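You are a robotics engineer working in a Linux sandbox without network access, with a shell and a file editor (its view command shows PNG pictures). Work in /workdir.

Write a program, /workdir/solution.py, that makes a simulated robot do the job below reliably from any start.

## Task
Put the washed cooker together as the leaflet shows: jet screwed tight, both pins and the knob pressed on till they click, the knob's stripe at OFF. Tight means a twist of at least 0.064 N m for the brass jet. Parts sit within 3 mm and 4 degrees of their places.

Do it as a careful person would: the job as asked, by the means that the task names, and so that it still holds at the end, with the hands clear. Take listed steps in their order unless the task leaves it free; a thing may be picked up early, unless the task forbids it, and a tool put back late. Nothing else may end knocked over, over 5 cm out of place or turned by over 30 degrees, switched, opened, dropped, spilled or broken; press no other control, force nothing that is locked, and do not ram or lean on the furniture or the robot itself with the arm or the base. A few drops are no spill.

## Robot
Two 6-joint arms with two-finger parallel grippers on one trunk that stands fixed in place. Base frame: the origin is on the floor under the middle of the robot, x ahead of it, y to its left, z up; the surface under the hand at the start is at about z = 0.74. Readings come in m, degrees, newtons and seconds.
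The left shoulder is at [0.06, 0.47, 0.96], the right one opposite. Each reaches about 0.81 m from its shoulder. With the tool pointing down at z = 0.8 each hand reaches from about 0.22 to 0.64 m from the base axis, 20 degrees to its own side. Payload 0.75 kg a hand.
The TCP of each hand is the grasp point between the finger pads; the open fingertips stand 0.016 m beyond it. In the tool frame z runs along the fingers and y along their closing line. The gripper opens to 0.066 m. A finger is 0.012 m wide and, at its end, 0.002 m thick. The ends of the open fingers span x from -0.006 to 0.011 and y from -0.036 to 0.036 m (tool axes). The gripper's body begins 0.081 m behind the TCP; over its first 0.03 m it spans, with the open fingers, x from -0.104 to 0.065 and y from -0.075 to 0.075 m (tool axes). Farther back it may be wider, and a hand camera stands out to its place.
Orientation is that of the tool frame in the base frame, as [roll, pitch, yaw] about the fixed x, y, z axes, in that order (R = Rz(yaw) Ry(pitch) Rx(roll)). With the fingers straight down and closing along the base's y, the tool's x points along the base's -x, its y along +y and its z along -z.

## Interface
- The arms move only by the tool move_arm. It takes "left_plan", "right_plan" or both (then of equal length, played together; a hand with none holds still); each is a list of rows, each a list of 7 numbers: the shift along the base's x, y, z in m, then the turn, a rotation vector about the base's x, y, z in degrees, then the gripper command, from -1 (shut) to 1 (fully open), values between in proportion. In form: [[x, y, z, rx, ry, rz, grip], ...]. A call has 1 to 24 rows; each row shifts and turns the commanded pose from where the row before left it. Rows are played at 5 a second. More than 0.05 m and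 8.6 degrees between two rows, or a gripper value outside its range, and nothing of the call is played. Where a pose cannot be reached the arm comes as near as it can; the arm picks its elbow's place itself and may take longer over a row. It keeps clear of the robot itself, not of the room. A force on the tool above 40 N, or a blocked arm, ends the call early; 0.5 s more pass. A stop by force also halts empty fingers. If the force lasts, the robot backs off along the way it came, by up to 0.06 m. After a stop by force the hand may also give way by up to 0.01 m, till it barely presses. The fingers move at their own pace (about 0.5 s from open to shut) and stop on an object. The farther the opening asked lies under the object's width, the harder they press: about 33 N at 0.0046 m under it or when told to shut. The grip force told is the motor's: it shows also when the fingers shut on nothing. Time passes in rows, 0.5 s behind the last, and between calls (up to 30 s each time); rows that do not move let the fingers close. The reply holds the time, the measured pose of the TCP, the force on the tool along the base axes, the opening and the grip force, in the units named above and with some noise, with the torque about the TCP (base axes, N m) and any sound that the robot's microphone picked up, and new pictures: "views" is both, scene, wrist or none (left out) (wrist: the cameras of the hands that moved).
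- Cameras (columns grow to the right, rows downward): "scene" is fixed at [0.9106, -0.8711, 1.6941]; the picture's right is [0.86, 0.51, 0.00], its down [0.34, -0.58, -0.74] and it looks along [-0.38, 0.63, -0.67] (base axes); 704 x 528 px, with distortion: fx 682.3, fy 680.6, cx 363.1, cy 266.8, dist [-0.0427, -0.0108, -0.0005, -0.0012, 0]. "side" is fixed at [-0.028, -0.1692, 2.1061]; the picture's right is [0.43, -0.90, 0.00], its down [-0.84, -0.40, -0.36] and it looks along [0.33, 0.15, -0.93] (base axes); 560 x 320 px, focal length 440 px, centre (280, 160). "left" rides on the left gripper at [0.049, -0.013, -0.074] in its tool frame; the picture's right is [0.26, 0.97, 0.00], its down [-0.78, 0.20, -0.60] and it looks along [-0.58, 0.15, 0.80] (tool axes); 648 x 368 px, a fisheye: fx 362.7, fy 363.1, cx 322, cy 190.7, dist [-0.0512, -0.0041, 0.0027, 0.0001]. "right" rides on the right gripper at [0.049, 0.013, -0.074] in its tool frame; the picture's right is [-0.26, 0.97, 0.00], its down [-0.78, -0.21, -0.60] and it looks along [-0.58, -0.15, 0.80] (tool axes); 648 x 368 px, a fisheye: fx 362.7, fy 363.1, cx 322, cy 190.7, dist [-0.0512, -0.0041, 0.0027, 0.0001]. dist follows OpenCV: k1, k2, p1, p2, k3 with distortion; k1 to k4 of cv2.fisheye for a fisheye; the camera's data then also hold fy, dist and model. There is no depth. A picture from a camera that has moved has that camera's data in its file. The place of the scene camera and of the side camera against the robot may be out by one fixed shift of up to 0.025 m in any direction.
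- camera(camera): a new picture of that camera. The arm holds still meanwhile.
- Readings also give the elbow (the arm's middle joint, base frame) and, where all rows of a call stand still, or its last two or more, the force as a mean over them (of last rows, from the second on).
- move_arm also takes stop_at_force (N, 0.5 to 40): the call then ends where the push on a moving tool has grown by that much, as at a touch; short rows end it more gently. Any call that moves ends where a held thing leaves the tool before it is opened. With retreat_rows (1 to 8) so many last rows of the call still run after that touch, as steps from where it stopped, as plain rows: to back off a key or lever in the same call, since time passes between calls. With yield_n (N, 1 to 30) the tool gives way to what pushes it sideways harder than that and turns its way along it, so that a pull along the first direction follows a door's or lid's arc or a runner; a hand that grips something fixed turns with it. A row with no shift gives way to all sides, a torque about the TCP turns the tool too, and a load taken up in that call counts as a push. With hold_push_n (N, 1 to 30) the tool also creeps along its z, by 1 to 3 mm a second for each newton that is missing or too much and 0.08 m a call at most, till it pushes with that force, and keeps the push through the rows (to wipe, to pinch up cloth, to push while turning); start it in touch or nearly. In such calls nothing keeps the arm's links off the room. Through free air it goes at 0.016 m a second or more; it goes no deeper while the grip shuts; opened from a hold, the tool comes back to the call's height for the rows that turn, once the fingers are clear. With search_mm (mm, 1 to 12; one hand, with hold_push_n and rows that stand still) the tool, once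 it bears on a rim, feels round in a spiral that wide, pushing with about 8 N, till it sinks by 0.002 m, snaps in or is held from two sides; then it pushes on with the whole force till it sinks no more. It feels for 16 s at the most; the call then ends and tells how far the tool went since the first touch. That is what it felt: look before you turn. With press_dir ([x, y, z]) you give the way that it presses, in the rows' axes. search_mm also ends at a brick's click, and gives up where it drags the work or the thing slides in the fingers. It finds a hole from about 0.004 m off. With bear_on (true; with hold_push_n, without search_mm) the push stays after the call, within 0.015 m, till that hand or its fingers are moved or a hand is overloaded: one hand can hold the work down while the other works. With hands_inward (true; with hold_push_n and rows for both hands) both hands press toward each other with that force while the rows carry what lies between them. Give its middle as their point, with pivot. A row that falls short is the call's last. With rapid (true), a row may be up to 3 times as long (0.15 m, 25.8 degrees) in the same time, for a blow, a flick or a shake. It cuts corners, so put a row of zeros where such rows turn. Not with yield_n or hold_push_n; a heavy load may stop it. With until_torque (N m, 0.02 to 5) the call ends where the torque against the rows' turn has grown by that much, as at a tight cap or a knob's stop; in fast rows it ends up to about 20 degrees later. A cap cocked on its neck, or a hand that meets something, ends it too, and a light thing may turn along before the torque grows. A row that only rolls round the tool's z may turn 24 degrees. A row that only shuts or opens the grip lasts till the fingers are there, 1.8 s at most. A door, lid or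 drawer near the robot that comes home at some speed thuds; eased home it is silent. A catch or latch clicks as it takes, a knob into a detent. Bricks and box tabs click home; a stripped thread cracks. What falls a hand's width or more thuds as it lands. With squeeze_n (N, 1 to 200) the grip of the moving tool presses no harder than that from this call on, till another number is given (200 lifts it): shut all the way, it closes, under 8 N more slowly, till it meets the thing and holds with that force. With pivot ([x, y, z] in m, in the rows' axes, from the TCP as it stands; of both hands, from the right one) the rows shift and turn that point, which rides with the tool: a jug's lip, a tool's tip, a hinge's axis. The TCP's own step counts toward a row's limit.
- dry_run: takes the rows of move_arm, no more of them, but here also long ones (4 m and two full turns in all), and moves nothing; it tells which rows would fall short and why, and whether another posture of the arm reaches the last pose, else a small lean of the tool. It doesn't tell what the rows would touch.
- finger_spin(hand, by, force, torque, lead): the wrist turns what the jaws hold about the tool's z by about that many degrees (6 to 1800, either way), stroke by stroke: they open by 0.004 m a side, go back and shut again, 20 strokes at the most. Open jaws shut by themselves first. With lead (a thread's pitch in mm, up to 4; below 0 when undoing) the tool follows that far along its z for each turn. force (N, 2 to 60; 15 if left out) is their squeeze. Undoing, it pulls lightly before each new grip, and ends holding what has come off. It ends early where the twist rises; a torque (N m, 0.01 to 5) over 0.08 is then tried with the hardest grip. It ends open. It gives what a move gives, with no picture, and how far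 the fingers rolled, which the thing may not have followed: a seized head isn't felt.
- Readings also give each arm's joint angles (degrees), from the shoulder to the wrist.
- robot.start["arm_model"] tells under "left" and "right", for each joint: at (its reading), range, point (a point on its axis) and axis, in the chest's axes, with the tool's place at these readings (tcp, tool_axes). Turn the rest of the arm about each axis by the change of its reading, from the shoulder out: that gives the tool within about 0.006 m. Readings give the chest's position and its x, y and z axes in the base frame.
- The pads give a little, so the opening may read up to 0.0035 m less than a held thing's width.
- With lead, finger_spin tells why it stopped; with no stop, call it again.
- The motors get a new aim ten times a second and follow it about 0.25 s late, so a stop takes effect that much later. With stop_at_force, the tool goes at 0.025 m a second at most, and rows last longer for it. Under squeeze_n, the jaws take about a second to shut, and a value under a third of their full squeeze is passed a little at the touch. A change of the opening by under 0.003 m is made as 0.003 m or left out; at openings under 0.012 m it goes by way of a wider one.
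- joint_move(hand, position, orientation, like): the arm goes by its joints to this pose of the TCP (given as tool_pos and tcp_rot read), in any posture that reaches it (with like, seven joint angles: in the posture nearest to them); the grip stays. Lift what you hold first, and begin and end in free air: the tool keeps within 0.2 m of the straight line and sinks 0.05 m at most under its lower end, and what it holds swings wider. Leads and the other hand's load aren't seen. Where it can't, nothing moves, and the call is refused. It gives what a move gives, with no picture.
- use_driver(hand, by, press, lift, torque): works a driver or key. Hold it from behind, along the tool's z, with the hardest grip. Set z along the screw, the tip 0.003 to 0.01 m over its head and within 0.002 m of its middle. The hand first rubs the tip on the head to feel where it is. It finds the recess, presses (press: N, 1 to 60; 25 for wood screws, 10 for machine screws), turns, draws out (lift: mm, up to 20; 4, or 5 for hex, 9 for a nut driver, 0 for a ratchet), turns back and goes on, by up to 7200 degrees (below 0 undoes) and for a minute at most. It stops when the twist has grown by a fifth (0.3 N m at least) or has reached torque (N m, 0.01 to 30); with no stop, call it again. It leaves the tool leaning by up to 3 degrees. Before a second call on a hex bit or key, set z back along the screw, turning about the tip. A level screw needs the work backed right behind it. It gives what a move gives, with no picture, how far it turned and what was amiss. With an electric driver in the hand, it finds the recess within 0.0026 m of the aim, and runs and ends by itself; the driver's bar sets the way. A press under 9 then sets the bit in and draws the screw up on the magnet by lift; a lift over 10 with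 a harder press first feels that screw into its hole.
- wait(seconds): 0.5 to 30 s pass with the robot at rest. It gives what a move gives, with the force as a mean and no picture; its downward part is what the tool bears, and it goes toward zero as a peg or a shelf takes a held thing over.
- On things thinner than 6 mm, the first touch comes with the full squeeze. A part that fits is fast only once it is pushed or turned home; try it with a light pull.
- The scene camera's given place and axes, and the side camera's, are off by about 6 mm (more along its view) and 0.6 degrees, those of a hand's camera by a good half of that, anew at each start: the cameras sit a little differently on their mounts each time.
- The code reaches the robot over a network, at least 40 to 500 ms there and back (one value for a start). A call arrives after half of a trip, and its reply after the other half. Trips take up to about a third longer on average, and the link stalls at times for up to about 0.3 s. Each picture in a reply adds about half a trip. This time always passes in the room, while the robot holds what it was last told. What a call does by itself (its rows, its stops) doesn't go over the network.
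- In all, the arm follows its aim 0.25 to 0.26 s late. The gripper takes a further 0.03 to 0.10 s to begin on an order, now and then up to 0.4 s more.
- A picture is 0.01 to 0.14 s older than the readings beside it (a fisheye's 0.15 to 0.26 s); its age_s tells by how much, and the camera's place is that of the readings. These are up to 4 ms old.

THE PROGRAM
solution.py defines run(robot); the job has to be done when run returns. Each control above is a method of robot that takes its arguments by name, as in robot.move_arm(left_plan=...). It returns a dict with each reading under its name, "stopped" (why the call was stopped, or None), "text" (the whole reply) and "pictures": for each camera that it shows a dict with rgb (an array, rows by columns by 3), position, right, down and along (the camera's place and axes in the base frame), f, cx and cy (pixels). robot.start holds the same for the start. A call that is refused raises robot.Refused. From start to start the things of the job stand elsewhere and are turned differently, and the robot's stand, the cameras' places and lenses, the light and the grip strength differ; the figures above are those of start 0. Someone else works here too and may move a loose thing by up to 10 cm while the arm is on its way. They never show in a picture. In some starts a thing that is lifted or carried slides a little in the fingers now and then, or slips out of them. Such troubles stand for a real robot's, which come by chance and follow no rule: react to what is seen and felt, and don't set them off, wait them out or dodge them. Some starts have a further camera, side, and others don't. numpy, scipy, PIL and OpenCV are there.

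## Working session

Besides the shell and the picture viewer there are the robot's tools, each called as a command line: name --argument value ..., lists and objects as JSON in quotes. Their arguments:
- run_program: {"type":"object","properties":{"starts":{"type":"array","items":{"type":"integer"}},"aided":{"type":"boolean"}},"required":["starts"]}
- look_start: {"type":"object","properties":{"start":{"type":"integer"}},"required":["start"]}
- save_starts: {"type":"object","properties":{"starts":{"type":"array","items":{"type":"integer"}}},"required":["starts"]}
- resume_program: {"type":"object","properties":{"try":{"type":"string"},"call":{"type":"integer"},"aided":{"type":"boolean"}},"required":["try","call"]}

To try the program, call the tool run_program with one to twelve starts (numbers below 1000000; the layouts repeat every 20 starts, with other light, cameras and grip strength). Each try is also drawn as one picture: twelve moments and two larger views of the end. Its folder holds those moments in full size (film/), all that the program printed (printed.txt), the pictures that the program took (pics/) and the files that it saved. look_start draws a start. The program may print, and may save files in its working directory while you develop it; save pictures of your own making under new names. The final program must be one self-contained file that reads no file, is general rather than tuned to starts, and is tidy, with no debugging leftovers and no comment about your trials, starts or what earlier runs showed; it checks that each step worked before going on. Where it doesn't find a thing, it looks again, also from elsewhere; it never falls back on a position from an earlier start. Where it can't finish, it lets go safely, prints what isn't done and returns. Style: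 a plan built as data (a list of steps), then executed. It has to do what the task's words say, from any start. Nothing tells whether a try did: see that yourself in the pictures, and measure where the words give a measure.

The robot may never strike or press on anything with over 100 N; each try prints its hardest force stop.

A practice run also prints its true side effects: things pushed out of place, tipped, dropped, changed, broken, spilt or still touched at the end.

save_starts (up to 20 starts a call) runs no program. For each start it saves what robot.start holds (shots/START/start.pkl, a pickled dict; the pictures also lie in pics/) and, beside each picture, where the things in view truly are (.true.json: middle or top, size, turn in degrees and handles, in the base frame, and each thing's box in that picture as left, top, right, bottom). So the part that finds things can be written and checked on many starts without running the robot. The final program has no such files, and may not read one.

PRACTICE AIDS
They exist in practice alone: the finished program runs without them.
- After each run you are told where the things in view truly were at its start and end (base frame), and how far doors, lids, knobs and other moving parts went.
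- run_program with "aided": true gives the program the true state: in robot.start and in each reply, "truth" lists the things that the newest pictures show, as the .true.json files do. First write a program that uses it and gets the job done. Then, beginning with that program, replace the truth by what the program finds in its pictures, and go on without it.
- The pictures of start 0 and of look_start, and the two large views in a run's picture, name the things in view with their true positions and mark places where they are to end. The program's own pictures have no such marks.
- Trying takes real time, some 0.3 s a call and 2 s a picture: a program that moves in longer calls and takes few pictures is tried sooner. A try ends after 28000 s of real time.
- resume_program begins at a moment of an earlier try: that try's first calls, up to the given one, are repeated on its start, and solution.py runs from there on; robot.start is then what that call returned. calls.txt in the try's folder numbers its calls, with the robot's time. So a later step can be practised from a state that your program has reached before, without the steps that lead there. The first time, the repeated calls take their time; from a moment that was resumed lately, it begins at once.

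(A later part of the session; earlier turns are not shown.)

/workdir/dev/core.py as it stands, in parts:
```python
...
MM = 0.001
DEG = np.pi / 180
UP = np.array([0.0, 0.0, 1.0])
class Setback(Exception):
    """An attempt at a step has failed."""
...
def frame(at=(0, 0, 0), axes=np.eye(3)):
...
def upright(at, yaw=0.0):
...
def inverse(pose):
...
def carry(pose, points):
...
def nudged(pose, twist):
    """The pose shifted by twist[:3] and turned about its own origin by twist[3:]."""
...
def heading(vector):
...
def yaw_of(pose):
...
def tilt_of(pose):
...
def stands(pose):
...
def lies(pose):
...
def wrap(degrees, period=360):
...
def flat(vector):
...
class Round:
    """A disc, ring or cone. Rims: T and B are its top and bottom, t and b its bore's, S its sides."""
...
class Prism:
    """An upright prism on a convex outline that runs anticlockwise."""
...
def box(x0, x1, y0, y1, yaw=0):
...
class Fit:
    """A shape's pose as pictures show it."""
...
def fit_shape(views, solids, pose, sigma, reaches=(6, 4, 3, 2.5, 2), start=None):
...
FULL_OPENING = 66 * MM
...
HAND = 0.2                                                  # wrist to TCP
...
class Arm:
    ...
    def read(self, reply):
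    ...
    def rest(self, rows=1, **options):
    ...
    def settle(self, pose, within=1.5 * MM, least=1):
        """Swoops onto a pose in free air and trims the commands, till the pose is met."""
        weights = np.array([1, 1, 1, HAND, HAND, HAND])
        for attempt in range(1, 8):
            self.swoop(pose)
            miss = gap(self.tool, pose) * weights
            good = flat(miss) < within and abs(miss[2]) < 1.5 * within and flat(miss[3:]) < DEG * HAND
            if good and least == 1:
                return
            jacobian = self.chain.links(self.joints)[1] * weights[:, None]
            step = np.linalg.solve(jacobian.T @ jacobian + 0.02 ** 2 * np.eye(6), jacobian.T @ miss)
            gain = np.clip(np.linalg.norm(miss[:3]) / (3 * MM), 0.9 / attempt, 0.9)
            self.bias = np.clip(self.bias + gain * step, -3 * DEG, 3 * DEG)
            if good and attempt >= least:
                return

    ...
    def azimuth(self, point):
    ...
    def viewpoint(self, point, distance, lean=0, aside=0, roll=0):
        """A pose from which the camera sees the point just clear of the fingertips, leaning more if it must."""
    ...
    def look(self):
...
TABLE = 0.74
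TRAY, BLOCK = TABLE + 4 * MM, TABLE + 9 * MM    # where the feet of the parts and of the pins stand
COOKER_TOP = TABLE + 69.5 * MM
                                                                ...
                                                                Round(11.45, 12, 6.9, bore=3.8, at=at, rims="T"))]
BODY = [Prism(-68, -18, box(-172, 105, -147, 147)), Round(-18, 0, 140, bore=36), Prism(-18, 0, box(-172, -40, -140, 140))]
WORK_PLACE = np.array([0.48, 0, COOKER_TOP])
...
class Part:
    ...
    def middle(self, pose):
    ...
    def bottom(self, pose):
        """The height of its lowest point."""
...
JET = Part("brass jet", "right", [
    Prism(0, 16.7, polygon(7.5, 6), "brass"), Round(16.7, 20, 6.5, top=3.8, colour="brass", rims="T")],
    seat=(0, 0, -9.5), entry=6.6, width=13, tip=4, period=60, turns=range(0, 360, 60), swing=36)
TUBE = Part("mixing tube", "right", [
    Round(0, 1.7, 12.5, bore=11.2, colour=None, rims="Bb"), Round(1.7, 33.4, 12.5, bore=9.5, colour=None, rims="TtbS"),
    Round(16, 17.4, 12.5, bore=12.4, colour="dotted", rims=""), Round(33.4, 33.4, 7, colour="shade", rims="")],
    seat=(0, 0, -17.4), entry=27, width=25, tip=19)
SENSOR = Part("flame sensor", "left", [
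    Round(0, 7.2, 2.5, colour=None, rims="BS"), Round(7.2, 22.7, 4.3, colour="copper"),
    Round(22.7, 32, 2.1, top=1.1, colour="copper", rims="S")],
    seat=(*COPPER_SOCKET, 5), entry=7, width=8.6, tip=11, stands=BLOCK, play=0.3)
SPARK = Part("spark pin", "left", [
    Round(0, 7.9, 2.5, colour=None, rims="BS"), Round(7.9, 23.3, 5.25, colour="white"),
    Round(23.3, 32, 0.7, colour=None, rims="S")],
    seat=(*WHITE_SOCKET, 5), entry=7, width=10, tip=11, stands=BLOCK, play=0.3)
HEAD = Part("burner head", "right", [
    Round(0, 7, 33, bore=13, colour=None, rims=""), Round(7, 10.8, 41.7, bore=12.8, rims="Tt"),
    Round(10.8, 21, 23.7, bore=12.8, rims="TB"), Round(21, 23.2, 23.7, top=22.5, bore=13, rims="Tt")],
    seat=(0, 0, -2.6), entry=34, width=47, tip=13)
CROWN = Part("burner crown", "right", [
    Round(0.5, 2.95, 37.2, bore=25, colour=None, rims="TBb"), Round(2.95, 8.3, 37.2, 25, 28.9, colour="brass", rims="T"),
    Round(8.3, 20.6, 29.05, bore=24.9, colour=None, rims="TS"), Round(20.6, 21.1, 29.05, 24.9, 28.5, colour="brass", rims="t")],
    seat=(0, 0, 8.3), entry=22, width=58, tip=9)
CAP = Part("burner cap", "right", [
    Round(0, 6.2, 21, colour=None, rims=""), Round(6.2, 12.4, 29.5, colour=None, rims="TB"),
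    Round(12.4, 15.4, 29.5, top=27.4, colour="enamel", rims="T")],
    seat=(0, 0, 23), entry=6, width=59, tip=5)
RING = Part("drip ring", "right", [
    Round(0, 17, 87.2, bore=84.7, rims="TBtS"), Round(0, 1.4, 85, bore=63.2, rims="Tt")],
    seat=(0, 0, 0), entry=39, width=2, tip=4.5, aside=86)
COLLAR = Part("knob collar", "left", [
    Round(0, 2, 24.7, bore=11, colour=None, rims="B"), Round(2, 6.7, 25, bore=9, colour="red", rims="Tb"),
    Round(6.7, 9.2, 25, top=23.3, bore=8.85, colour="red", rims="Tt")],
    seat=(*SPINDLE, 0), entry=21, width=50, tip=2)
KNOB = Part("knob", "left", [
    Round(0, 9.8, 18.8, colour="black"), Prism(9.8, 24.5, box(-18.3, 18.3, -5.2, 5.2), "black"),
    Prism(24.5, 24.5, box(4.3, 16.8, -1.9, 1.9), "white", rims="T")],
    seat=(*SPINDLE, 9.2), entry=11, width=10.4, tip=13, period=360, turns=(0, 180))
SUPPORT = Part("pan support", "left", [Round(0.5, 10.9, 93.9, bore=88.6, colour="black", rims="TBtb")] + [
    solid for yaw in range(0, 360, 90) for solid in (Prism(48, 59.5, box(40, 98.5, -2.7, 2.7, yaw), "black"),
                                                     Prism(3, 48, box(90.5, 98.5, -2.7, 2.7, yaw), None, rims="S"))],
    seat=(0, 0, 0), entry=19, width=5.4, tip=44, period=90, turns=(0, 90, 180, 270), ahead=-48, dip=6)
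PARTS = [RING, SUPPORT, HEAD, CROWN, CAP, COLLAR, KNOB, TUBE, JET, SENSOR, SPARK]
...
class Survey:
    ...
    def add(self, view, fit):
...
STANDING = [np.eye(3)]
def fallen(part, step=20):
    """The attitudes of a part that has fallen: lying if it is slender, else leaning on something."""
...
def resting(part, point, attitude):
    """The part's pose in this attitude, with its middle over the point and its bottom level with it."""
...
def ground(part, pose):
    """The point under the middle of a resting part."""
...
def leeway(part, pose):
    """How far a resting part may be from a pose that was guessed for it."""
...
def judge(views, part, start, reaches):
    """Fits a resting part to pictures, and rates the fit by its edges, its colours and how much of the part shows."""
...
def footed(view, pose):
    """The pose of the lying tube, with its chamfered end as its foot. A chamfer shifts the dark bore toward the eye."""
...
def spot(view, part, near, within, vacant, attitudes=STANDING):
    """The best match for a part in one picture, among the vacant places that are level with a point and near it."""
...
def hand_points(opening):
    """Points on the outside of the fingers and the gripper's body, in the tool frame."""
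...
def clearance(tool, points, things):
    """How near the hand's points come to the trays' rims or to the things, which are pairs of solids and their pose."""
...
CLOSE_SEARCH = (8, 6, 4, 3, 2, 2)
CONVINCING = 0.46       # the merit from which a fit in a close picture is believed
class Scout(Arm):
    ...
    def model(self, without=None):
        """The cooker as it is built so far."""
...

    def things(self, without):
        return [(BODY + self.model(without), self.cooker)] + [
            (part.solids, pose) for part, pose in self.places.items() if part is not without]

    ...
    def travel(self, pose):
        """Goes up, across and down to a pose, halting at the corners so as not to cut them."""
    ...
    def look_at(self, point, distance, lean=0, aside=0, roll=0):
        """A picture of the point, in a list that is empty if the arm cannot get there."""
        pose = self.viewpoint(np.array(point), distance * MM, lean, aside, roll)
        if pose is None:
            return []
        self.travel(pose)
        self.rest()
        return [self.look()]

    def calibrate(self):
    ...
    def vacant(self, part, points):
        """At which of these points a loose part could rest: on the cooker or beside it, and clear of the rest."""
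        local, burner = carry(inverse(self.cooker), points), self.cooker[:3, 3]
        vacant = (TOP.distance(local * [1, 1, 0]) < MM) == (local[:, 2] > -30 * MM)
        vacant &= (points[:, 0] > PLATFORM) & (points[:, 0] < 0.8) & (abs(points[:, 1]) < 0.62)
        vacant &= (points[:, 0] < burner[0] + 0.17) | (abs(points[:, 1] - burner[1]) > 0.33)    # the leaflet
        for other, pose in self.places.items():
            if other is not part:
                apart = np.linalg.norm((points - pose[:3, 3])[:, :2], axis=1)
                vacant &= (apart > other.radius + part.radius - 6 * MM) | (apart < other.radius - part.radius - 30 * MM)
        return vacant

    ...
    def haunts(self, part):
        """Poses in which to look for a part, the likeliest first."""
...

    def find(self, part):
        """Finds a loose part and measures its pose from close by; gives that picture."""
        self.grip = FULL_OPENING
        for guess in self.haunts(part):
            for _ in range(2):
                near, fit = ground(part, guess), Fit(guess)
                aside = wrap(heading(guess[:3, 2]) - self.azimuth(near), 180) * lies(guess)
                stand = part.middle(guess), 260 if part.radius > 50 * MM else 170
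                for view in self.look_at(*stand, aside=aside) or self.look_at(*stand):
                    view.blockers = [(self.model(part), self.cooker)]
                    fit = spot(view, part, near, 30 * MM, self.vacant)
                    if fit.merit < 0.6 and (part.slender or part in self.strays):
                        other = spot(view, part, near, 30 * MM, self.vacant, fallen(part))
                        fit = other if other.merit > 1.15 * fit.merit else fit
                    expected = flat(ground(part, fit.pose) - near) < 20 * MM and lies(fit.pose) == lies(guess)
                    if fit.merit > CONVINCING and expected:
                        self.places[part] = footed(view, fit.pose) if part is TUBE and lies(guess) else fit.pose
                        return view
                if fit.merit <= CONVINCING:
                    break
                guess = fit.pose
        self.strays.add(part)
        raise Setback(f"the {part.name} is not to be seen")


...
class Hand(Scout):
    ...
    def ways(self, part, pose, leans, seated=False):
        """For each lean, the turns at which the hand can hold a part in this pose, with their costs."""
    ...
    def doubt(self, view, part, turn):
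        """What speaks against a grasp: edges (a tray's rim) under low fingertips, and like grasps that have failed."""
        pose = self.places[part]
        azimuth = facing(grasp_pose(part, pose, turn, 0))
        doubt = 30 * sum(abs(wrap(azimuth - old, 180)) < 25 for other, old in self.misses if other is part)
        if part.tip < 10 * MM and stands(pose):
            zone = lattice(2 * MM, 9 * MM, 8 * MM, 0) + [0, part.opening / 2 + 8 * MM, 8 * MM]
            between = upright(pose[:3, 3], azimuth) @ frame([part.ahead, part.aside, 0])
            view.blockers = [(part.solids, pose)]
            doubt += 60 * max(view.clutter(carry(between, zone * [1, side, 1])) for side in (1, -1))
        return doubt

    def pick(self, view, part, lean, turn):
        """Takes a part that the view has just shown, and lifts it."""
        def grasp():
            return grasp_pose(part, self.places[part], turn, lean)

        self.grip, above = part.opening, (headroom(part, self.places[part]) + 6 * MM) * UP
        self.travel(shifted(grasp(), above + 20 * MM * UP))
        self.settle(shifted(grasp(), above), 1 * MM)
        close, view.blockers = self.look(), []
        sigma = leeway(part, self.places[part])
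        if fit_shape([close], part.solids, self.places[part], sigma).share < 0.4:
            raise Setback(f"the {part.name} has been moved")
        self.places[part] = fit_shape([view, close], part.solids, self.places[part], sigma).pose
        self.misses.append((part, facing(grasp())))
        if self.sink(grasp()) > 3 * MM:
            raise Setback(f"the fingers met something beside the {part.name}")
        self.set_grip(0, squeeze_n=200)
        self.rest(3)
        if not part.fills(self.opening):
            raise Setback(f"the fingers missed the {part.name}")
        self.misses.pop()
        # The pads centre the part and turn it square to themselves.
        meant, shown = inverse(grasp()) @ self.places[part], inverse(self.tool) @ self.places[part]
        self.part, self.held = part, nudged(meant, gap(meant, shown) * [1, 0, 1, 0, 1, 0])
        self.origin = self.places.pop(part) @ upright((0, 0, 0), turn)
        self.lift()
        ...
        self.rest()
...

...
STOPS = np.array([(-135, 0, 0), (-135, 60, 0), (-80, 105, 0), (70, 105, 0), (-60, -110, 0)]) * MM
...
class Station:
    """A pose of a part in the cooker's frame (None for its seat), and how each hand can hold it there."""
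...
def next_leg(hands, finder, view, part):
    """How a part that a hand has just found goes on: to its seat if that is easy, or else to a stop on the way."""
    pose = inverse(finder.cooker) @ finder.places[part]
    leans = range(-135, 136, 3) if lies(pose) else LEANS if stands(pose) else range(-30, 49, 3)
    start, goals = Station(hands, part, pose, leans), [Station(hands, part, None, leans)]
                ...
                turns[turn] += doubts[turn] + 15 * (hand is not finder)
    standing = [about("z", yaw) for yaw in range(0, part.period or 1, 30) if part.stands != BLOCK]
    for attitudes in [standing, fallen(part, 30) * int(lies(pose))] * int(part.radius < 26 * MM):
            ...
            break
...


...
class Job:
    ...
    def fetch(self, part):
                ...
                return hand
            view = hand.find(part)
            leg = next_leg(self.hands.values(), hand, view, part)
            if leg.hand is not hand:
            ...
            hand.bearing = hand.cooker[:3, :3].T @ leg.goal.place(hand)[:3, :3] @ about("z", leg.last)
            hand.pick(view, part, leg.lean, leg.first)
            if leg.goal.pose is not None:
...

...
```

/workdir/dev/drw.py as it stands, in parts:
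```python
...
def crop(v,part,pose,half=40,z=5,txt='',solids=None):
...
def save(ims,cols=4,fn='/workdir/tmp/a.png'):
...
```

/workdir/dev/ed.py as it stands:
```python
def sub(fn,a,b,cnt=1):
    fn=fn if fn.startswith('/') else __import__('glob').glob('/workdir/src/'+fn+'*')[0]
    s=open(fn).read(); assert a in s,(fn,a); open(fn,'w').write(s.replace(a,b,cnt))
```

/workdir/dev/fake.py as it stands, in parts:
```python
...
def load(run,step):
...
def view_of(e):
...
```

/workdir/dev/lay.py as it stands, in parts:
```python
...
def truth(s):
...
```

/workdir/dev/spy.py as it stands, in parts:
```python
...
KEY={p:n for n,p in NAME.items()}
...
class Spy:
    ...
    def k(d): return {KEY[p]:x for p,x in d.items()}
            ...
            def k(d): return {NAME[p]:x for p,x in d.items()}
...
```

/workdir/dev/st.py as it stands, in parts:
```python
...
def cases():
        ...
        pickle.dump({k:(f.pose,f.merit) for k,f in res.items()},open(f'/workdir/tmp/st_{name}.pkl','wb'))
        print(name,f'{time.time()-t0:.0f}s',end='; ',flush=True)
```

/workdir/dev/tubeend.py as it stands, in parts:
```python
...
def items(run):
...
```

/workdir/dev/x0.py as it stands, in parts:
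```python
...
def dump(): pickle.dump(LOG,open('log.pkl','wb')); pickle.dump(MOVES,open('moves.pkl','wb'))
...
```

```bash
cd /workdir/dev; cat > st2.py <<'EOF'
from st import *
def err(p,pose,t,true):
    tt=t['tilt']; tl=tilt_of(pose)
    if p is TUBE: tl=min(tl,180-tl); tt=min(tt,180-tt)
    return np.linalg.norm(p.middle(pose)-true)*1e3, tl-tt
if __name__=='__main__':
  for n,(name,H,h,p,es,drop,t,true) in enumerate(cases()):
    if n%2!=int(sys.argv[1]): continue
    res=pickle.load(open(f'/workdir/tmp/st_{name}.pkl','rb')); views=[view_of(e) for e in es]
    for v in views: v.blockers=[(BODY+h.model(p),h.cooker)]
    o=f"{name:9s} t{t['tilt']:3d} z{t['foot_top_z'][0]*1e3:.0f}"
    single=max(((m/(1.15 if k[2] else 1),m,q) for k,(q,m) in res.items() if k[0]==0 and k[1]==0),key=lambda x:x[0])
    o+=' | one %.2f e%.0f/%.0f'%(single[1],*err(p,single[2],t,true))
    fits={k:judge(views,p,q,(8,6,4,3,2.5,2)) for k,(q,m) in res.items() if m>0.2}
    for sel in (lambda k:k[0]==0,lambda k:True):
        c=[(f.merit/(1.1 if k[2] else 1),f) for k,f in fits.items() if sel(k)]
        if not c: o+=' | none'; continue
        f=max(c,key=lambda x:x[0])[1]; wrong=[x.merit for _,x in c if err(p,x.pose,t,true)[0]>5 or abs(err(p,x.pose,t,true)[1])>12]
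        o+=' | %.2f e%.0f/%.0f w%.2f'%(f.merit,*err(p,f.pose,t,true),max(wrong,default=0))
    pickle.dump(f.pose,open(f'/workdir/tmp/stp_{name}.pkl','wb'))
    print(o,flush=True)
EOF
export OMP_NUM_THREADS=1 OPENBLAS_NUM_THREADS=1; (python3 st2.py 0 & python3 st2.py 1; wait) | sort -k1.3
```

```text
48cap     t  0 z744 | one 0.82 e3/0 | 0.81 e3/0 w0.00 | 0.81 e3/0 w0.39
44cap     t  0 z765 | one 0.55 e7/16 | 0.60 e2/0 w0.45 | 0.60 e2/0 w0.48
49cap     t  0 z810 | one 0.57 e1/0 | 0.58 e1/0 w0.47 | 0.58 e1/0 w0.48
47cap     t  0 z810 | one 0.68 e1/0 | 0.70 e1/0 w0.27 | 0.70 e1/0 w0.46
43cap     t  0 z810 | one 0.69 e1/0 | 0.69 e1/0 w0.32 | 0.69 e1/0 w0.44
46cap     t  0 z810 | one 0.75 e1/0 | 0.73 e1/0 w0.00 | 0.73 e1/0 w0.40
46collar  t  0 z744 | one 0.80 e1/0 | 0.75 e1/0 w0.00 | 0.75 e1/0 w0.00
44collar  t  0 z744 | one 0.81 e2/0 | 0.79 e2/0 w0.00 | 0.79 e2/0 w0.00
43collar  t  0 z744 | one 0.81 e2/0 | 0.80 e1/0 w0.00 | 0.80 e1/0 w0.00
47collar  t  0 z769 | one 0.82 e3/1 | 0.81 e2/0 w0.00 | 0.81 e2/0 w0.00
49collar  t  0 z810 | one 0.82 e1/0 | 0.83 e2/0 w0.00 | 0.83 e2/0 w0.00
48collar  t156 z739 | one 0.59 e5/-142 | 0.56 e2/-139 w0.56 | 0.56 e2/-139 w0.56
46crown   t  0 z744 | one 0.85 e2/0 | 0.82 e2/0 w0.24 | 0.82 e2/0 w0.24
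48crown   t  0 z744 | one 0.87 e2/0 | 0.84 e2/0 w0.35 | 0.84 e2/0 w0.35
43crown   t 20 z743 | one 0.88 e1/-0 | 0.80 e1/0 w0.40 | 0.80 e1/0 w0.40
49crown   t150 z737 | one 0.20 e21/-150 | 0.16 e20/-150 w0.16 | 0.19 e32/-150 w0.19
44crown   t180 z744 | one 0.32 e7/-170 | 0.32 e19/-180 w0.32 | 0.32 e19/-180 w0.32
47head    t  0 z744 | one 0.77 e1/0 | 0.74 e1/0 w0.22 | 0.74 e1/0 w0.22
44head    t  0 z810 | one 0.69 e1/0 | 0.67 e1/0 w0.21 | 0.67 e1/0 w0.23
46head    t  0 z810 | one 0.80 e1/0 | 0.75 e1/0 w0.20 | 0.75 e1/0 w0.27
48head    t  0 z810 | one 0.83 e2/0 | 0.79 e2/0 w0.23 | 0.79 e2/0 w0.23
43head    t  2 z744 | one 0.76 e2/-1 | 0.76 e2/-0 w0.20 | 0.76 e2/-0 w0.20
49head    t180 z744 | one 0.31 e6/-179 | 0.25 e6/-180 w0.27 | 0.28 e49/-138 w0.28
49jet     t  0 z740 | one 0.82 e2/0 | 0.66 e0/0 w0.41 | 0.66 e1/0 w0.41
48jet     t  0 z744 | one 0.71 e2/0 | 0.78 e2/0 w0.27 | 0.78 e2/0 w0.27
47jet     t  0 z744 | one 0.75 e1/0 | 0.73 e1/0 w0.30 | 0.73 e1/0 w0.30
43jet     t  0 z744 | one 0.78 e3/0 | 0.78 e1/0 w0.30 | 0.78 e1/0 w0.30
46jet     t 58 z745 | one 0.65 e6/37 | 0.68 e3/37 w0.68 | 0.68 e3/37 w0.68
44jet     t 90 z745 | one 0.47 e11/-2 | 0.34 e10/-1 w0.34 | 0.34 e4/-90 w0.35
48knob    t  0 z810 | one 0.71 e2/0 | 0.72 e2/0 w0.57 | 0.73 e2/1 w0.57
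44knob    t  0 z810 | one 0.72 e2/0 | 0.66 e2/0 w0.00 | 0.66 e2/0 w0.51
46knob    t  0 z810 | one 0.73 e1/0 | 0.71 e1/0 w0.64 | 0.71 e1/0 w0.64
43knob    t  0 z810 | one 0.77 e1/0 | 0.73 e1/0 w0.00 | 0.73 e1/0 w0.00
48ring    t  4 z743 | one 0.63 e4/-4 | 0.58 e3/-3 w0.22 | 0.58 e3/-3 w0.49
49ring    t 10 z738 | one 0.66 e2/-1 | 0.60 e2/-0 w0.40 | 0.60 e2/-0 w0.40
47ring    t 26 z733 | one 0.67 e1/-1 | 0.63 e1/-0 w0.27 | 0.63 e1/-0 w0.27
43ring    t 28 z732 | one 0.74 e2/-0 | 0.73 e2/-0 w0.30 | 0.73 e2/-0 w0.30
48sensor  t  0 z740 | one 0.75 e4/0 | 0.65 e1/0 w0.51 | 0.66 e1/0 w0.59
46sensor  t  0 z810 | one 0.50 e3/0 | 0.48 e1/0 w0.27 | 0.48 e1/0 w0.27
49sensor  t 90 z739 | one 0.64 e2/0 | 0.65 e3/-0 w0.34 | 0.65 e3/-0 w0.51
44sensor  t 90 z743 | one 0.72 e1/0 | 0.69 e2/0 w0.51 | 0.69 e2/0 w0.55
47sensor  t 90 z743 | one 0.72 e2/-0 | 0.60 e3/-1 w0.47 | 0.64 e4/-1 w0.47
43sensor  t 90 z809 | one 0.42 e8/0 | 0.41 e7/0 w0.41 | 0.48 e1/-0 w0.41
43spark   t  0 z740 | one 0.56 e2/0 | 0.52 e1/0 w0.21 | 0.52 e1/0 w0.24
49spark   t  0 z749 | one 0.74 e4/0 | 0.72 e1/0 w0.21 | 0.72 e1/0 w0.22
47spark   t  0 z810 | one 0.68 e4/0 | 0.67 e1/0 w0.43 | 0.67 e1/0 w0.43
46spark   t 90 z738 | one 0.16 e14/-90 | 0.12 e29/-1 w0.12 | 0.17 e33/-0 w0.17
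44spark   t 90 z738 | one 0.30 e30/-90 | 0.26 e31/1 w0.26 | 0.26 e31/1 w0.26
48spark   t 90 z739 | one 0.19 e15/-90 | 0.12 e53/-90 w0.12 | 0.16 e39/-90 w0.17
44supp    t  0 z744 | one 0.69 e2/0 | 0.68 e1/0 w0.43 | 0.68 e1/0 w0.52
47supp    t  3 z742 | one 0.77 e2/0 | 0.77 e2/0 w0.34 | 0.77 e2/0 w0.43
43supp    t  3 z743 | one 0.79 e1/1 | 0.72 e0/0 w0.00 | 0.72 e0/0 w0.57
46supp    t  4 z742 | one 0.49 e5/-4 | 0.64 e2/-1 w0.25 | 0.64 e2/-1 w0.32
48supp    t 25 z724 | one 0.37 e14/-6 | 0.37 e11/-5 w0.37 | 0.73 e3/-0 w0.55
47tube    t  0 z744 | one 0.61 e3/0 | 0.60 e2/1 w0.25 | 0.60 e2/1 w0.26
43tube    t  0 z810 | one 0.66 e2/0 | 0.66 e1/0 w0.25 | 0.66 e1/0 w0.38
49tube    t  0 z810 | one 0.67 e4/0 | 0.66 e3/0 w0.21 | 0.66 e3/0 w0.29
48tube    t  0 z810 | one 0.76 e2/0 | 0.68 e1/0 w0.39 | 0.68 e1/0 w0.39
46tube    t 90 z737 | one 0.94 e3/-1 | 0.87 e3/-1 w0.49 | 0.87 e3/-1 w0.51
```

```bash
cd /workdir/dev; python3 - <<'EOF'
from st import *
from drw import *
ims=[]
for name,H,h,p,es,drop,t,true in cases():
    if name in('46spark','44spark','48spark','44jet','46jet','43sensor'):
        for e in es[:3]:
            v=view_of(e); pose=frame(true-p.height/2*UP)
            ims.append(crop(v,p,pose,65,2,name,solids=[Round(p.height*500,p.height*500+.1,1)]))
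save(ims,6)
EOF
```

```text
(no output)
```

View /workdir/tmp/a.png

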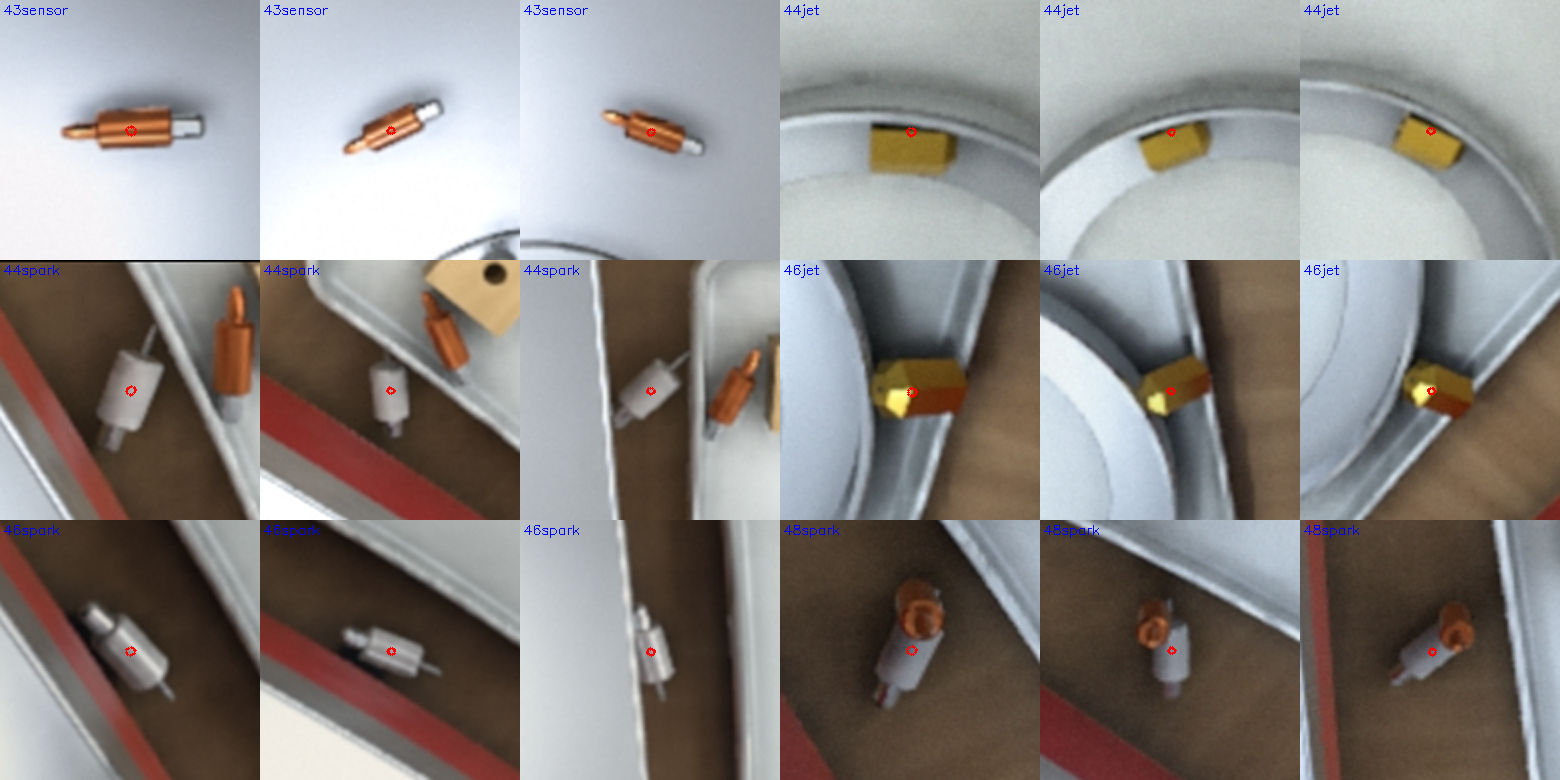

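```bash
cd /workdir/dev; python3 - <<'EOF'
from ed import sub
sub('c_view','''enamel=[(-0.08, -0.08, -1), (0.05, 0.04, 0.85)])''','''enamel=[(-0.08, -0.08, -1), (0.05, 0.04, 0.85)],
               ceramic=[(-0.05, -0.05, 0.4), (0.05, 0.06, 2)])''')
sub('e_parts','Round(7.9, 23.3, 5.25, colour="white")','Round(7.9, 23.3, 5.25, colour="ceramic")')
EOF
cat ../src/*.py > core.py; sed -i 's/if n%2!=int(sys.argv\[1\]): continue/if n%2!=int(sys.argv[1]) or sys.argv[2:] and sys.argv[2] not in name: continue/' st.py st2.py; export OMP_NUM_THREADS=1 OPENBLAS_NUM_THREADS=1; (python3 st.py 0 spark & python3 st.py 1 spark; wait) >/dev/null; (python3 st2.py 0 spark & python3 st2.py 1 spark; wait)
cat > st3.py <<'EOF'
from st import *
for n,(name,H,h,p,es,drop,t,true) in enumerate(cases()):
    if n%2!=int(sys.argv[1]) or sys.argv[2:] and not any(a in name for a in sys.argv[2:]): continue
    pose=pickle.load(open(f'/workdir/tmp/stp_{name}.pkl','rb'))
    if np.linalg.norm(p.middle(pose)-true)>0.012 or t['tilt']>120: continue
    h.places[p]=pose; v=view_of(es[0]); t0=time.time()
    for g in H.values():
        for q in PARTS:
            if q is not p and [JET,TUBE,SENSOR,SPARK,HEAD,CROWN,CAP,RING,COLLAR,KNOB,SUPPORT].index(q)<[JET,TUBE,SENSOR,SPARK,HEAD,CROWN,CAP,RING,COLLAR,KNOB,SUPPORT].index(p):
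                g.places.pop(q,None); g.fitted[q]=q.seat
    loc=carry(inverse(h.cooker),true)
    try:
        leg=next_leg(H.values(),h,v,p); r=f"{leg.cost:.0f} {leg.hand.side[0]} lean {leg.lean} {'seat' if leg.goal.pose is None else 'stop'}"
    except Setback: r='NONE'
    if r=='NONE' or leg.cost>60 or t['tilt']>5: print(name,'t',t['tilt'],'at',loc*1e3,'axis',round(heading(pose[:3,2])-yaw_of(h.cooker)),r,f'{time.time()-t0:.0f}s',flush=True)
EOF
(python3 st3.py 0 & python3 st3.py 1; wait) | sort -k1.3
```

```text
43spark   t  0 z740 | one 0.93 e2/0 | 0.91 e1/0 w0.38 | 0.91 e1/0 w0.43
44spark   t 90 z738 | one 0.60 e3/-0 | 0.62 e1/-1 w0.45 | 0.63 e1/-1 w0.45
46spark   t 90 z738 | one 0.30 e14/-90 | 0.25 e9/-90 w0.25 | 0.25 e9/-90 w0.27
49spark   t  0 z749 | one 0.77 e4/0 | 0.75 e1/0 w0.35 | 0.75 e1/0 w0.36
47spark   t  0 z810 | one 0.68 e4/0 | 0.67 e1/0 w0.43 | 0.67 e1/0 w0.43
48spark   t 90 z739 | one 0.48 e1/0 | 0.52 e1/1 w0.36 | 0.52 e1/1 w0.36
44cap t 0 at [ -22. -168.  -37.] axis 51 66 r lean 27 seat 1s
43crown t 20 at [-121. -265.  -42.] axis -79 27 r lean 9 seat 1s
49jet t 0 at [  -5. -149.  -60.] axis -117 NONE 2s
46jet t 58 at [ -26. -193.  -50.] axis -70 163 r lean -66 stop 11s
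44jet t 90 at [ -12. -269.  -55.] axis -148 99 r lean 3 stop 2s
49ring t 10 at [  28. -236.  -41.] axis -54 28 r lean 9 seat 1s
47ring t 26 at [  42. -202.  -20.] axis -91 37 r lean 0 seat 1s
43ring t 28 at [  22. -216.  -16.] axis -62 38 r lean 27 seat 1s
44sensor t 90 at [-104.  174.  -62.] axis 152 NONE 9s
47sensor t 90 at [-114.  257.  -62.] axis 54 NONE 10s
49sensor t 90 at [-128.  156.  -66.] axis -83 NONE 9s
43sensor t 90 at [-87.  65.   4.] axis -129 NONE 10s
44spark t 90 at [-106.  150.  -64.] axis -53 NONE 9s
48spark t 90 at [-110.  164.  -64.] axis -44 NONE 9s
46spark t 90 at [-95. 142. -64.] axis 92 NONE 2s
48supp t 25 at [  8. 208.   2.] axis 90 41 l lean 27 seat 0s
46tube t 90 at [ -19. -158.  -56.] axis -89 88 r lean 54 seat 1s
```

```bash
cd /workdir/dev; cat > /tmp/t.py <<'EOF'
import sys; sys.path.insert(0,'/workdir/dev')
from st import *
for name,H,h,p,es,drop,t,true in cases():
    if name not in('43sensor','47sensor','44sensor'): continue
    pose=pickle.load(open(f'/workdir/tmp/stp_{name}.pkl','rb')); h.places[p]=pose
    for g in H.values():
        for q in (JET,TUBE): g.places.pop(q,None); g.fitted[q]=q.seat
    leans=range(-135,136,3); rel=inverse(h.cooker)@pose
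    print(name,'bottom',(p.bottom(pose)*1e3).round(1))
    for nm,st in (('start',Station(H.values(),p,rel,leans)),('seat',Station(H.values(),p,None,leans)),('stand',Station(H.values(),p,frame(STOPS[1]),leans)),('lie',Station(H.values(),p,resting(p,STOPS[1],fallen(p,30)[2]),leans))):
        print('  ',nm,{g.side:sorted(w) for g,w in st.ways.items()})
EOF
python3 /tmp/t.py
```

```text
43sensor bottom 809.2
   start {'right': [], 'left': []}
   seat {'right': [-66, -63, -60, -57, -54, -51, -48, -45, -42, -39, -36, -33, -30, -27, -24, -21, -18, -15, -12, -9, -6, -3, 0, 3, 6, 9, 12, 15, 18, 21, 24, 27, 30, 33, 36, 39, 42, 45, 48, 51, 54, 57, 60, 63], 'left': [-48, -45, -42, -39, -36, -33, -30, -27, 24, 27, 30, 33, 36, 39, 42, 45, 48, 51, 54, 57, 60, 63]}
   stand {'right': [-66, -63, -60, -57, -54, -51, -48, -45, -42, -39, -36, -33, -30, -27, -24, -21, -18, -15, -12, -9, -6, -3, 0, 3, 6, 9, 12, 15, 18, 21, 24, 27, 30, 33, 36, 39, 42, 45, 48, 51, 54, 57, 60, 63, 66], 'left': [-66, -63, -60, -57, -54, -51, -48, -45, -42, -39, -36, -33, -30, -27, -24, -21, -18, -15, -12, -9, -6, -3, 0, 3, 6, 9, 12, 15, 18, 21, 24, 27, 30, 33, 36, 39, 42, 45, 48, 51, 54, 57, 60, 63, 66]}
   lie {'right': [90, 93, 96, 99, 102, 105, 108, 111, 114, 117, 120], 'left': [-120, -117, -114, -111, -108, -105, -102, -99, -96, -93, -90, -87, -84, -81, -78, -75, -72, -69, -66, -63, -60, -57, -54, -51, -48, -45, -42, -39, -36, -33, 45, 48, 51, 54, 57, 60, 63, 66, 72, 75, 78, 81, 84, 87, 90, 93, 96, 99, 102, 105, 108, 111, 114, 117, 120, 123]}
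44sensor bottom 742.1
   start {'right': [], 'left': []}
   seat {'right': [-66, -63, -60, -57, -54, -51, -48, -45, -42, -39, -36, -33, -30, -27, -24, -21, -18, -15, -12, 12, 15, 18, 21, 24, 27, 30, 33, 36, 39, 42, 45, 48, 51, 54, 57, 60, 63], 'left': [-48, -45, -42, -39, -36, -33, -30, -27, -24, -21, -18, 15, 18, 21, 24, 27, 30, 33, 36, 39, 42, 45, 48, 51, 54, 57, 60, 63]}
   stand {'right': [-66, -63, -60, -57, -54, -51, -48, -45, -42, -39, -36, -33, -30, -27, -24, -21, -18, 18, 21, 24, 27, 30, 33, 36, 39, 42, 45, 48, 51, 54, 57, 60, 63, 66], 'left': [-66, -63, -60, -57, -54, -51, -48, -45, -42, -39, -36, -33, -30, -27, -24, -21, -18, -15, -12, -9, -6, -3, 0, 3, 6, 9, 12, 15, 18, 21, 24, 27, 30, 33, 36, 39, 42, 45, 48, 51, 54, 57, 60, 63, 66]}
   lie {'right': [108, 111, 114, 117, 120, 123, 126], 'left': [-132, -129, -126, -123, -120, -117, -114, -111, -108, -105, -102, -99, -96, -93, -90, -87, -84, -81, -78, -75, -72, -69, -66, -63, -60, -57, -54, -51, -48, -45, -42, -39, -36, -33, 45, 48, 51, 54, 57, 60, 63, 66, 72, 75, 78, 81, 84, 87, 90, 93, 96, 99, 102, 105, 108, 111, 114, 117, 120, 123, 126, 129, 132, 135]}
47sensor bottom 741.5
   start {'right': [], 'left': []}
   seat {'right': [-66, -63, -60, -57, -54, -51, -48, -45, -42, -39, -36, -33, -30, -27, -24, -21, -18, -15, -12, -9, -6, -3, 0, 3, 6, 9, 12, 15, 18, 21, 24, 27, 30, 33, 36, 39, 42, 45, 48, 51, 54, 57, 60, 63], 'left': [-48, -45, -42, -39, -36, -33, -30, -27, -24, -21, 18, 21, 24, 27, 30, 33, 36, 39, 42, 45, 48, 51, 54, 57, 60, 63]}
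   stand {'right': [-66, -63, -60, -57, -54, -51, -48, -45, -42, -39, -36, -33, -30, -27, -24, -21, -18, -15, -12, -9, -6, -3, 6, 9, 12, 15, 18, 21, 24, 27, 30, 33, 36, 39, 42, 45, 48, 51, 54, 57, 60, 63, 66], 'left': [-66, -63, -60, -57, -54, -51, -48, -45, -42, -39, -36, -33, -30, -27, -24, -21, -18, -15, -12, -9, -6, -3, 0, 3, 6, 9, 12, 15, 18, 21, 24, 27, 30, 33, 36, 39, 42, 45, 48, 51, 54, 57, 60, 63, 66]}
   lie {'right': [96, 99, 102, 105, 108, 111, 114, 117, 120, 123], 'left': [-132, -129, -126, -123, -120, -117, -114, -111, -108, -105, -102, -99, -96, -93, -90, -87, -84, -81, -78, -75, -72, -69, -66, -63, -60, -57, -54, -51, -48, -45, -42, -39, -36, -33, 45, 48, 51, 54, 57, 60, 63, 66, 72, 75, 78, 81, 84, 87, 90, 93, 96, 99, 102, 105, 108, 111, 114, 117, 120, 123, 126, 129, 132, 135]}
```

```bash
cd /workdir/dev; python3 - <<'EOF'
from ed import sub
s=open('/workdir/src/h_scout.py').read()
i=s.index('    def find(self, part):')
s=s[:i]+'''    def examine(self, part, guess):
        """Looks closely at a guessed pose, and at a stray part from two sides. Gives the pictures and the best fit."""
        near, stray = ground(part, guess), part in self.strays
        stand = part.middle(guess), 260 if part.radius > 50 * MM else 170
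        aside = wrap(heading(guess[:3, 2]) - self.azimuth(near), 180) * lies(guess)
        views = self.look_at(*stand, aside=aside) or self.look_at(*stand)
        if views and stray:
            views += self.look_at(*stand, aside=aside - np.copysign(45, aside)) or self.look_at(*stand, aside=25)
        for view in views:
            view.blockers = [(BODY + self.model(part), self.cooker)]
        floor = COOKER_TOP if near[2] > COOKER_TOP - 25 * MM else TABLE + 2 * MM
        levels = floor + np.array([0, 12, 24]) * MM if stray else near[2:]
        best = Fit(guess)
        for attitudes, lead in ((STANDING, 1), (fallen(part, 30), 1.12))[:1 + (stray or part.slender)]:
            for level, view in product(levels, views):
                if best.merit < 0.6 or stray and best.merit < 0.7:
                    fit = spot(view, part, np.r_[near[:2], level], 30 * MM, self.vacant, attitudes)
                    fit = judge(views, part, fit.pose, CLOSE_SEARCH) if stray and fit.merit > 0.25 else fit
                    best = fit if fit.merit > best.merit * (lead if stands(best.pose) else 1) else best
        return views, best

    def find(self, part):
        """Finds a loose part and measures its pose from close by; gives those pictures."""
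        self.grip = FULL_OPENING
        for guess in self.haunts(part):
            for _ in range(3):
                views, fit = self.examine(part, guess)
                if fit.merit < CONVINCING - 0.05 * (len(views) > 1):
                    break
                if flat(ground(part, fit.pose) - ground(part, guess)) < 20 * MM and lies(fit.pose) == lies(guess):
                    self.places[part] = footed(views[0], fit.pose) if part is TUBE and lies(guess) else fit.pose
                    return views
                guess = fit.pose
        self.strays.add(part)
        raise Setback(f"the {part.name} is not to be seen")
'''
open('/workdir/src/h_scout.py','w').write(s)
sub('h_scout','''        pose = self.viewpoint(np.array(point), distance * MM, lean, aside, roll)
        if pose is None:
            return []
        self.travel(pose)
        self.rest()
        return [self.look()]
''','''        things = [] if self.cooker is None else self.things()
        for farther in range(0, 100, 15):
            pose = self.viewpoint(np.array(point), (distance + farther) * MM, lean, aside, roll)
            if pose is None:
                break
            if clearance(pose, hand_points(self.grip), things) > 9 * MM:
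                self.travel(pose)
                self.rest()
                return [self.look()]
        return []
''')
sub('h_scout','def things(self, without):','def things(self, without=None):')
sub('h_scout','''            if other is not part:
''','''            if other is not part and part not in self.strays:
''')
sub('h_scout','''on the cooker or beside it, and clear of the rest."""''','''on the cooker or beside it, and, unless it has strayed,
        clear of the other parts."""''')
sub('e_parts','Round(-18, 0, 140, bore=36), Prism(-18, 0, box(-172, -40, -140, 140))]','Round(-18, -2, 140, bore=36), Prism(-18, -2, box(-172, -40, -140, 140))]')
sub('i_hand','''    def pick(self, view, part, lean, turn):
        """Takes a part that the view has just shown, and lifts it."""''','''    def pick(self, views, part, lean, turn):
        """Takes a part that the views have just shown, and lifts it."""''')
sub('i_hand','''        close, view.blockers = self.look(), []
        sigma = leeway(part, self.places[part])
''','''        close, sigma = self.look(), leeway(part, self.places[part])
''')
sub('i_hand','fit_shape([view, close], part','fit_shape(views + [close], part')
sub('i_hand','''            view.blockers = [(part.solids, pose)]
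            doubt +=''','''            view = copy.copy(view)
            view.blockers = [(part.solids, pose)]
            doubt +=''')
sub('k_job','''            view = hand.find(part)
            leg = next_leg(self.hands.values(), hand, view, part)''','''            views = hand.find(part)
            leg = next_leg(self.hands.values(), hand, views[0], part)''')
sub('k_job','hand.pick(view, part','hand.pick(views, part')
sub('j_zway','range(0, part.period or 1, 30) if part.stands != BLOCK]','range(0, part.period or 1, 30)]')
sub('j_zway','range(-30, 49, 3)','range(-30, 55, 3)')
sub('d_arm','''        weights = np.array([1, 1, 1, HAND, HAND, HAND])
''','''        weights, bias = np.array([1, 1, 1, HAND, HAND, HAND]), self.bias
''')
sub('d_arm','''            if good and least == 1:
                return
''','''            if good and least == 1:
                return
            if attempt > 2 and np.linalg.norm(miss[:3]) > 5 * MM:
                self.bias = bias
                raise Setback(f"something is in the way of the {self.side} hand")
''')
EOF
cat ../src/*.py > core.py; grep -n "settle " ../runs/043*/log.txt | awk '{print $3}' | sort | uniq -c; cat > st4.py <<'EOF'
from st import *
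from st2 import err
for n,(name,H,h,p,es,drop,t,true) in enumerate(cases()):
    if n%2!=int(sys.argv[1]) or sys.argv[2:] and not any(a in name for a in sys.argv[2:]): continue
    q=[view_of(es[0]),view_of(es[1+n//2%2])]; h.look_at=lambda *a,**k:[q.pop(0)]
    guess=upright([true[0]+.008,true[1]-.006,COOKER_TOP if t['foot_top_z'][0]>0.8 else p.stands]); t0=time.time()
    views,f=h.examine(p,guess); e=err(p,f.pose,t,true)
    if f.merit<0.55 or e[0]>3.5 or abs(e[1])>3 or time.time()-t0>10: print(name,'t',t['tilt'],'%.2f e%.0f/%.0f'%(f.merit,*e),f'{time.time()-t0:.0f}s',flush=True)
    pickle.dump(f.pose,open(f'/workdir/tmp/stp_{name}.pkl','wb'))
EOF
export OMP_NUM_THREADS=1 OPENBLAS_NUM_THREADS=1; (python3 st4.py 0 & python3 st4.py 1; wait) | sort -k1.3;  (python3 st3.py 0 jet sensor spark & python3 st3.py 1 jet sensor spark; wait) | sort -k1.3
```

```text
     27 1
     50 2
     32 3
     20 4
     17 5
      5 6
     10 7
49cap t 0 0.54 e1/0 5s
48collar t 156 0.57 e5/-142 6s
49crown t 150 0.23 e19/-150 6s
44crown t 180 0.33 e19/-138 7s
49head t 180 0.27 e6/-180 6s
46jet t 58 0.68 e2/37 4s
44jet t 90 0.34 e6/-90 4s
44knob t 0 0.70 e2/0 17s
48ring t 4 0.56 e3/-3 4s
46sensor t 0 0.49 e0/0 3s
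43sensor t 90 0.55 e1/0 3s
47sensor t 90 0.64 e5/-1 4s
49sensor t 90 0.68 e4/0 3s
46spark t 90 0.31 e32/-0 2s
48spark t 90 0.49 e2/0 3s
44supp t 0 0.70 e2/0 35s
48supp t 25 0.45 e11/-4 34s
46supp t 4 0.64 e2/-0 36s
49tube t 0 0.67 e4/0 4s
49jet t 0 at [  -5. -149.  -60.] axis -43 NONE 2s
46jet t 58 at [ -26. -193.  -50.] axis -70 143 r lean 66 stop 10s
44jet t 90 at [ -12. -269.  -55.] axis -82 74 r lean 30 seat 0s
44sensor t 90 at [-104.  174.  -62.] axis 152 NONE 17s
47sensor t 90 at [-114.  257.  -62.] axis 54 NONE 19s
49sensor t 90 at [-128.  156.  -66.] axis -84 NONE 19s
43sensor t 90 at [-87.  65.   4.] axis -128 84 l lean 63 seat 2s
44spark t 90 at [-106.  150.  -64.] axis -51 NONE 18s
48spark t 90 at [-110.  164.  -64.] axis -50 NONE 18s
```

```bash
cd /workdir/dev; python3 - <<'EOF'
from lay import truth
print(truth(0)['body'])
import cv2,glob,numpy as np
a=cv2.imread('/workdir/shots/18/pics/'+sorted(x.split('/')[-1] for x in glob.glob('/workdir/shots/18/pics/*scene.png'))[0])
b=cv2.imread('/workdir/shots/12/pics/'+sorted(x.split('/')[-1] for x in glob.glob('/workdir/shots/12/pics/*scene.png'))[0])
cv2.imwrite('/workdir/tmp/a.png',np.hstack([cv2.resize(x[170:390,280:540],None,fx=2.5,fy=2.5,interpolation=cv2.INTER_CUBIC) for x in (a,b)]))
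EOF
```

```text
{'name': 'spare cooker body', 'centre': [0.495, 0.034, 0.785], 'size': [0.276, 0.294, 0.09], 'yaw': -93.0, 'tilt': 0, 'foot_top_z': [0.74, 0.829], 'box': [229, 93, 344, 202]}
```

View /workdir/tmp/a.png

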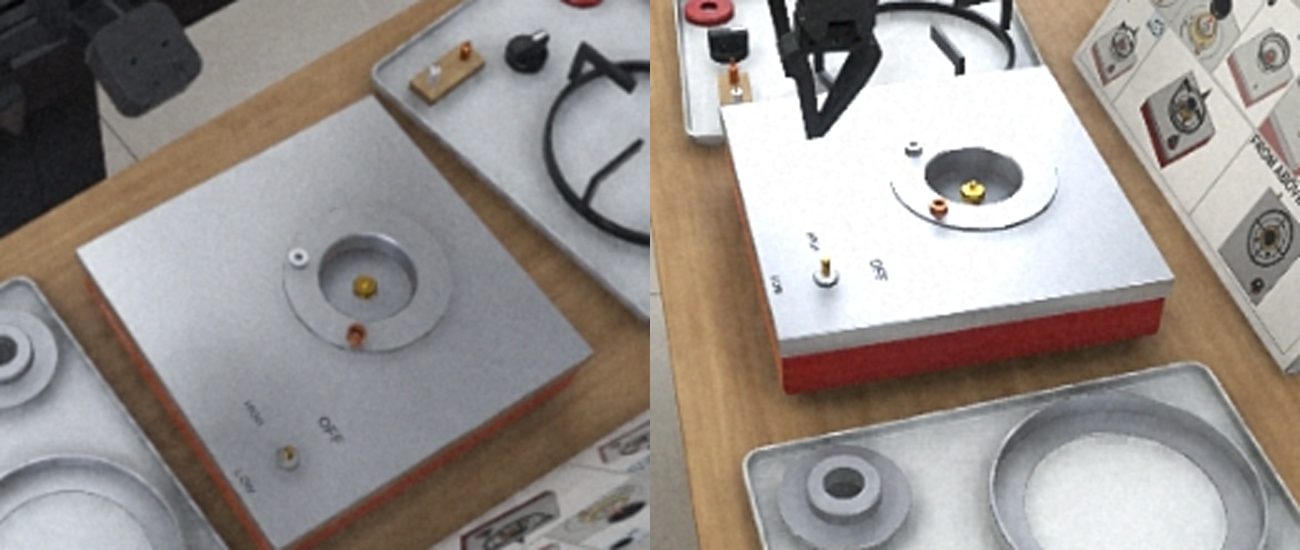

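```bash
cd /workdir/dev; python3 - <<'EOF'
from ed import sub
sub('e_parts','''BODY = [Prism(-68, -18, box(-172, 105, -147, 147)), Round(-18, -2, 140, bore=36), Prism(-18, -2, box(-172, -40, -140, 140))]
''','''BODY = [Prism(-68, -18, box(-168, 101, -134, 134)), Round(-18, -2, 60, bore=36)] + [
    Prism(-18, -2, box(*strip)) for strip in ((-172, -40, -138, 138), (40, 105, -138, 138),
                                              (-45, 45, -138, -40), (-45, 45, 40, 138))]
''')
EOF
cat ../src/*.py > core.py; export OMP_NUM_THREADS=1 OPENBLAS_NUM_THREADS=1; (python3 st4.py 0 spark sensor jet & python3 st4.py 1 spark sensor jet; wait) | sort -k1.3;  (python3 st3.py 0 jet sensor spark & python3 st3.py 1 jet sensor spark; wait) | sort -k1.3
cat > /tmp/t.py <<'EOF'
import sys; sys.path.insert(0,'/workdir/dev')
from st import *
for name,H,h,p,es,drop,t,true in cases():
    if name not in('49sensor','47sensor','44sensor','44spark','48spark','46spark','49jet'): continue
    pose=pickle.load(open(f'/workdir/tmp/stp_{name}.pkl','rb')); h.places[p]=pose
    if p is SPARK: h.places.pop(SENSOR,None)
    o=''; op=p.opening
    for more in (16,9):
      p.opening=p.width+more*MM
      for skew in (0,-20,20,-40,40):
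        q=nudged(frame(p.middle(pose),pose[:3,:3]),np.r_[0,0,0,0,0,skew*DEG])@frame(-p.height/2*UP)
        w=h.ways(p,q,range(-135,136,6)); o+=f' {len(w)}'
      o+=' |'
    p.opening=op
    print(name,o,{KEY[q]:(x[:3,3]-p.middle(pose))[:2]*1e3 for q,x in h.places.items() if flat(x[:3,3]-pose[:3,3])<q.radius+0.05})
EOF
python3 /tmp/t.py
```

```text
46jet t 58 0.68 e2/37 4s
44jet t 90 0.34 e6/-90 5s
46sensor t 0 0.49 e0/0 3s
43sensor t 90 0.55 e1/0 4s
47sensor t 90 0.64 e5/-1 4s
48spark t 90 0.49 e2/0 3s
49jet t 0 at [  -5. -149.  -60.] axis -99 64 r lean 27 seat 0s
46jet t 58 at [ -26. -193.  -50.] axis -70 143 r lean 66 stop 12s
44jet t 90 at [ -12. -269.  -55.] axis -82 74 r lean 30 seat 0s
44sensor t 90 at [-104.  174.  -62.] axis 152 NONE 20s
47sensor t 90 at [-114.  257.  -62.] axis 54 NONE 23s
49sensor t 90 at [-128.  156.  -66.] axis -83 144 l lean 111 stop 22s
43sensor t 90 at [-87.  65.   4.] axis -128 84 l lean 63 seat 2s
44spark t 90 at [-106.  150.  -64.] axis -48 NONE 21s
48spark t 90 at [-110.  164.  -64.] axis -50 NONE 21s
46spark t 90 at [-95. 142. -64.] axis 12 NONE 21s
44sensor  0 0 0 3 0 | 0 0 0 2 0 | {'spark': array([-2., 22.]), 'sensor': array([14., -7.])}
44spark  0 0 0 9 0 | 0 0 0 9 0 | {'spark': array([-11.,  11.])}
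46spark  0 0 0 0 0 | 0 0 0 0 0 | {'spark': array([-16.,  -4.])}
47sensor  0 3 0 8 0 | 0 4 0 8 0 | {'supp': array([101.,  31.]), 'sensor': array([-10., -12.])}
48spark  0 2 0 11 0 | 0 2 0 11 0 | {'spark': array([-10.,  13.])}
49jet  9 4 0 0 4 | 9 4 3 3 4 | {'ring': array([  26., -115.]), 'jet': array([0., 0.])}
49sensor  10 9 0 4 0 | 10 9 0 4 0 | {'spark': array([-32.,  50.]), 'sensor': array([-1., 16.])}
```

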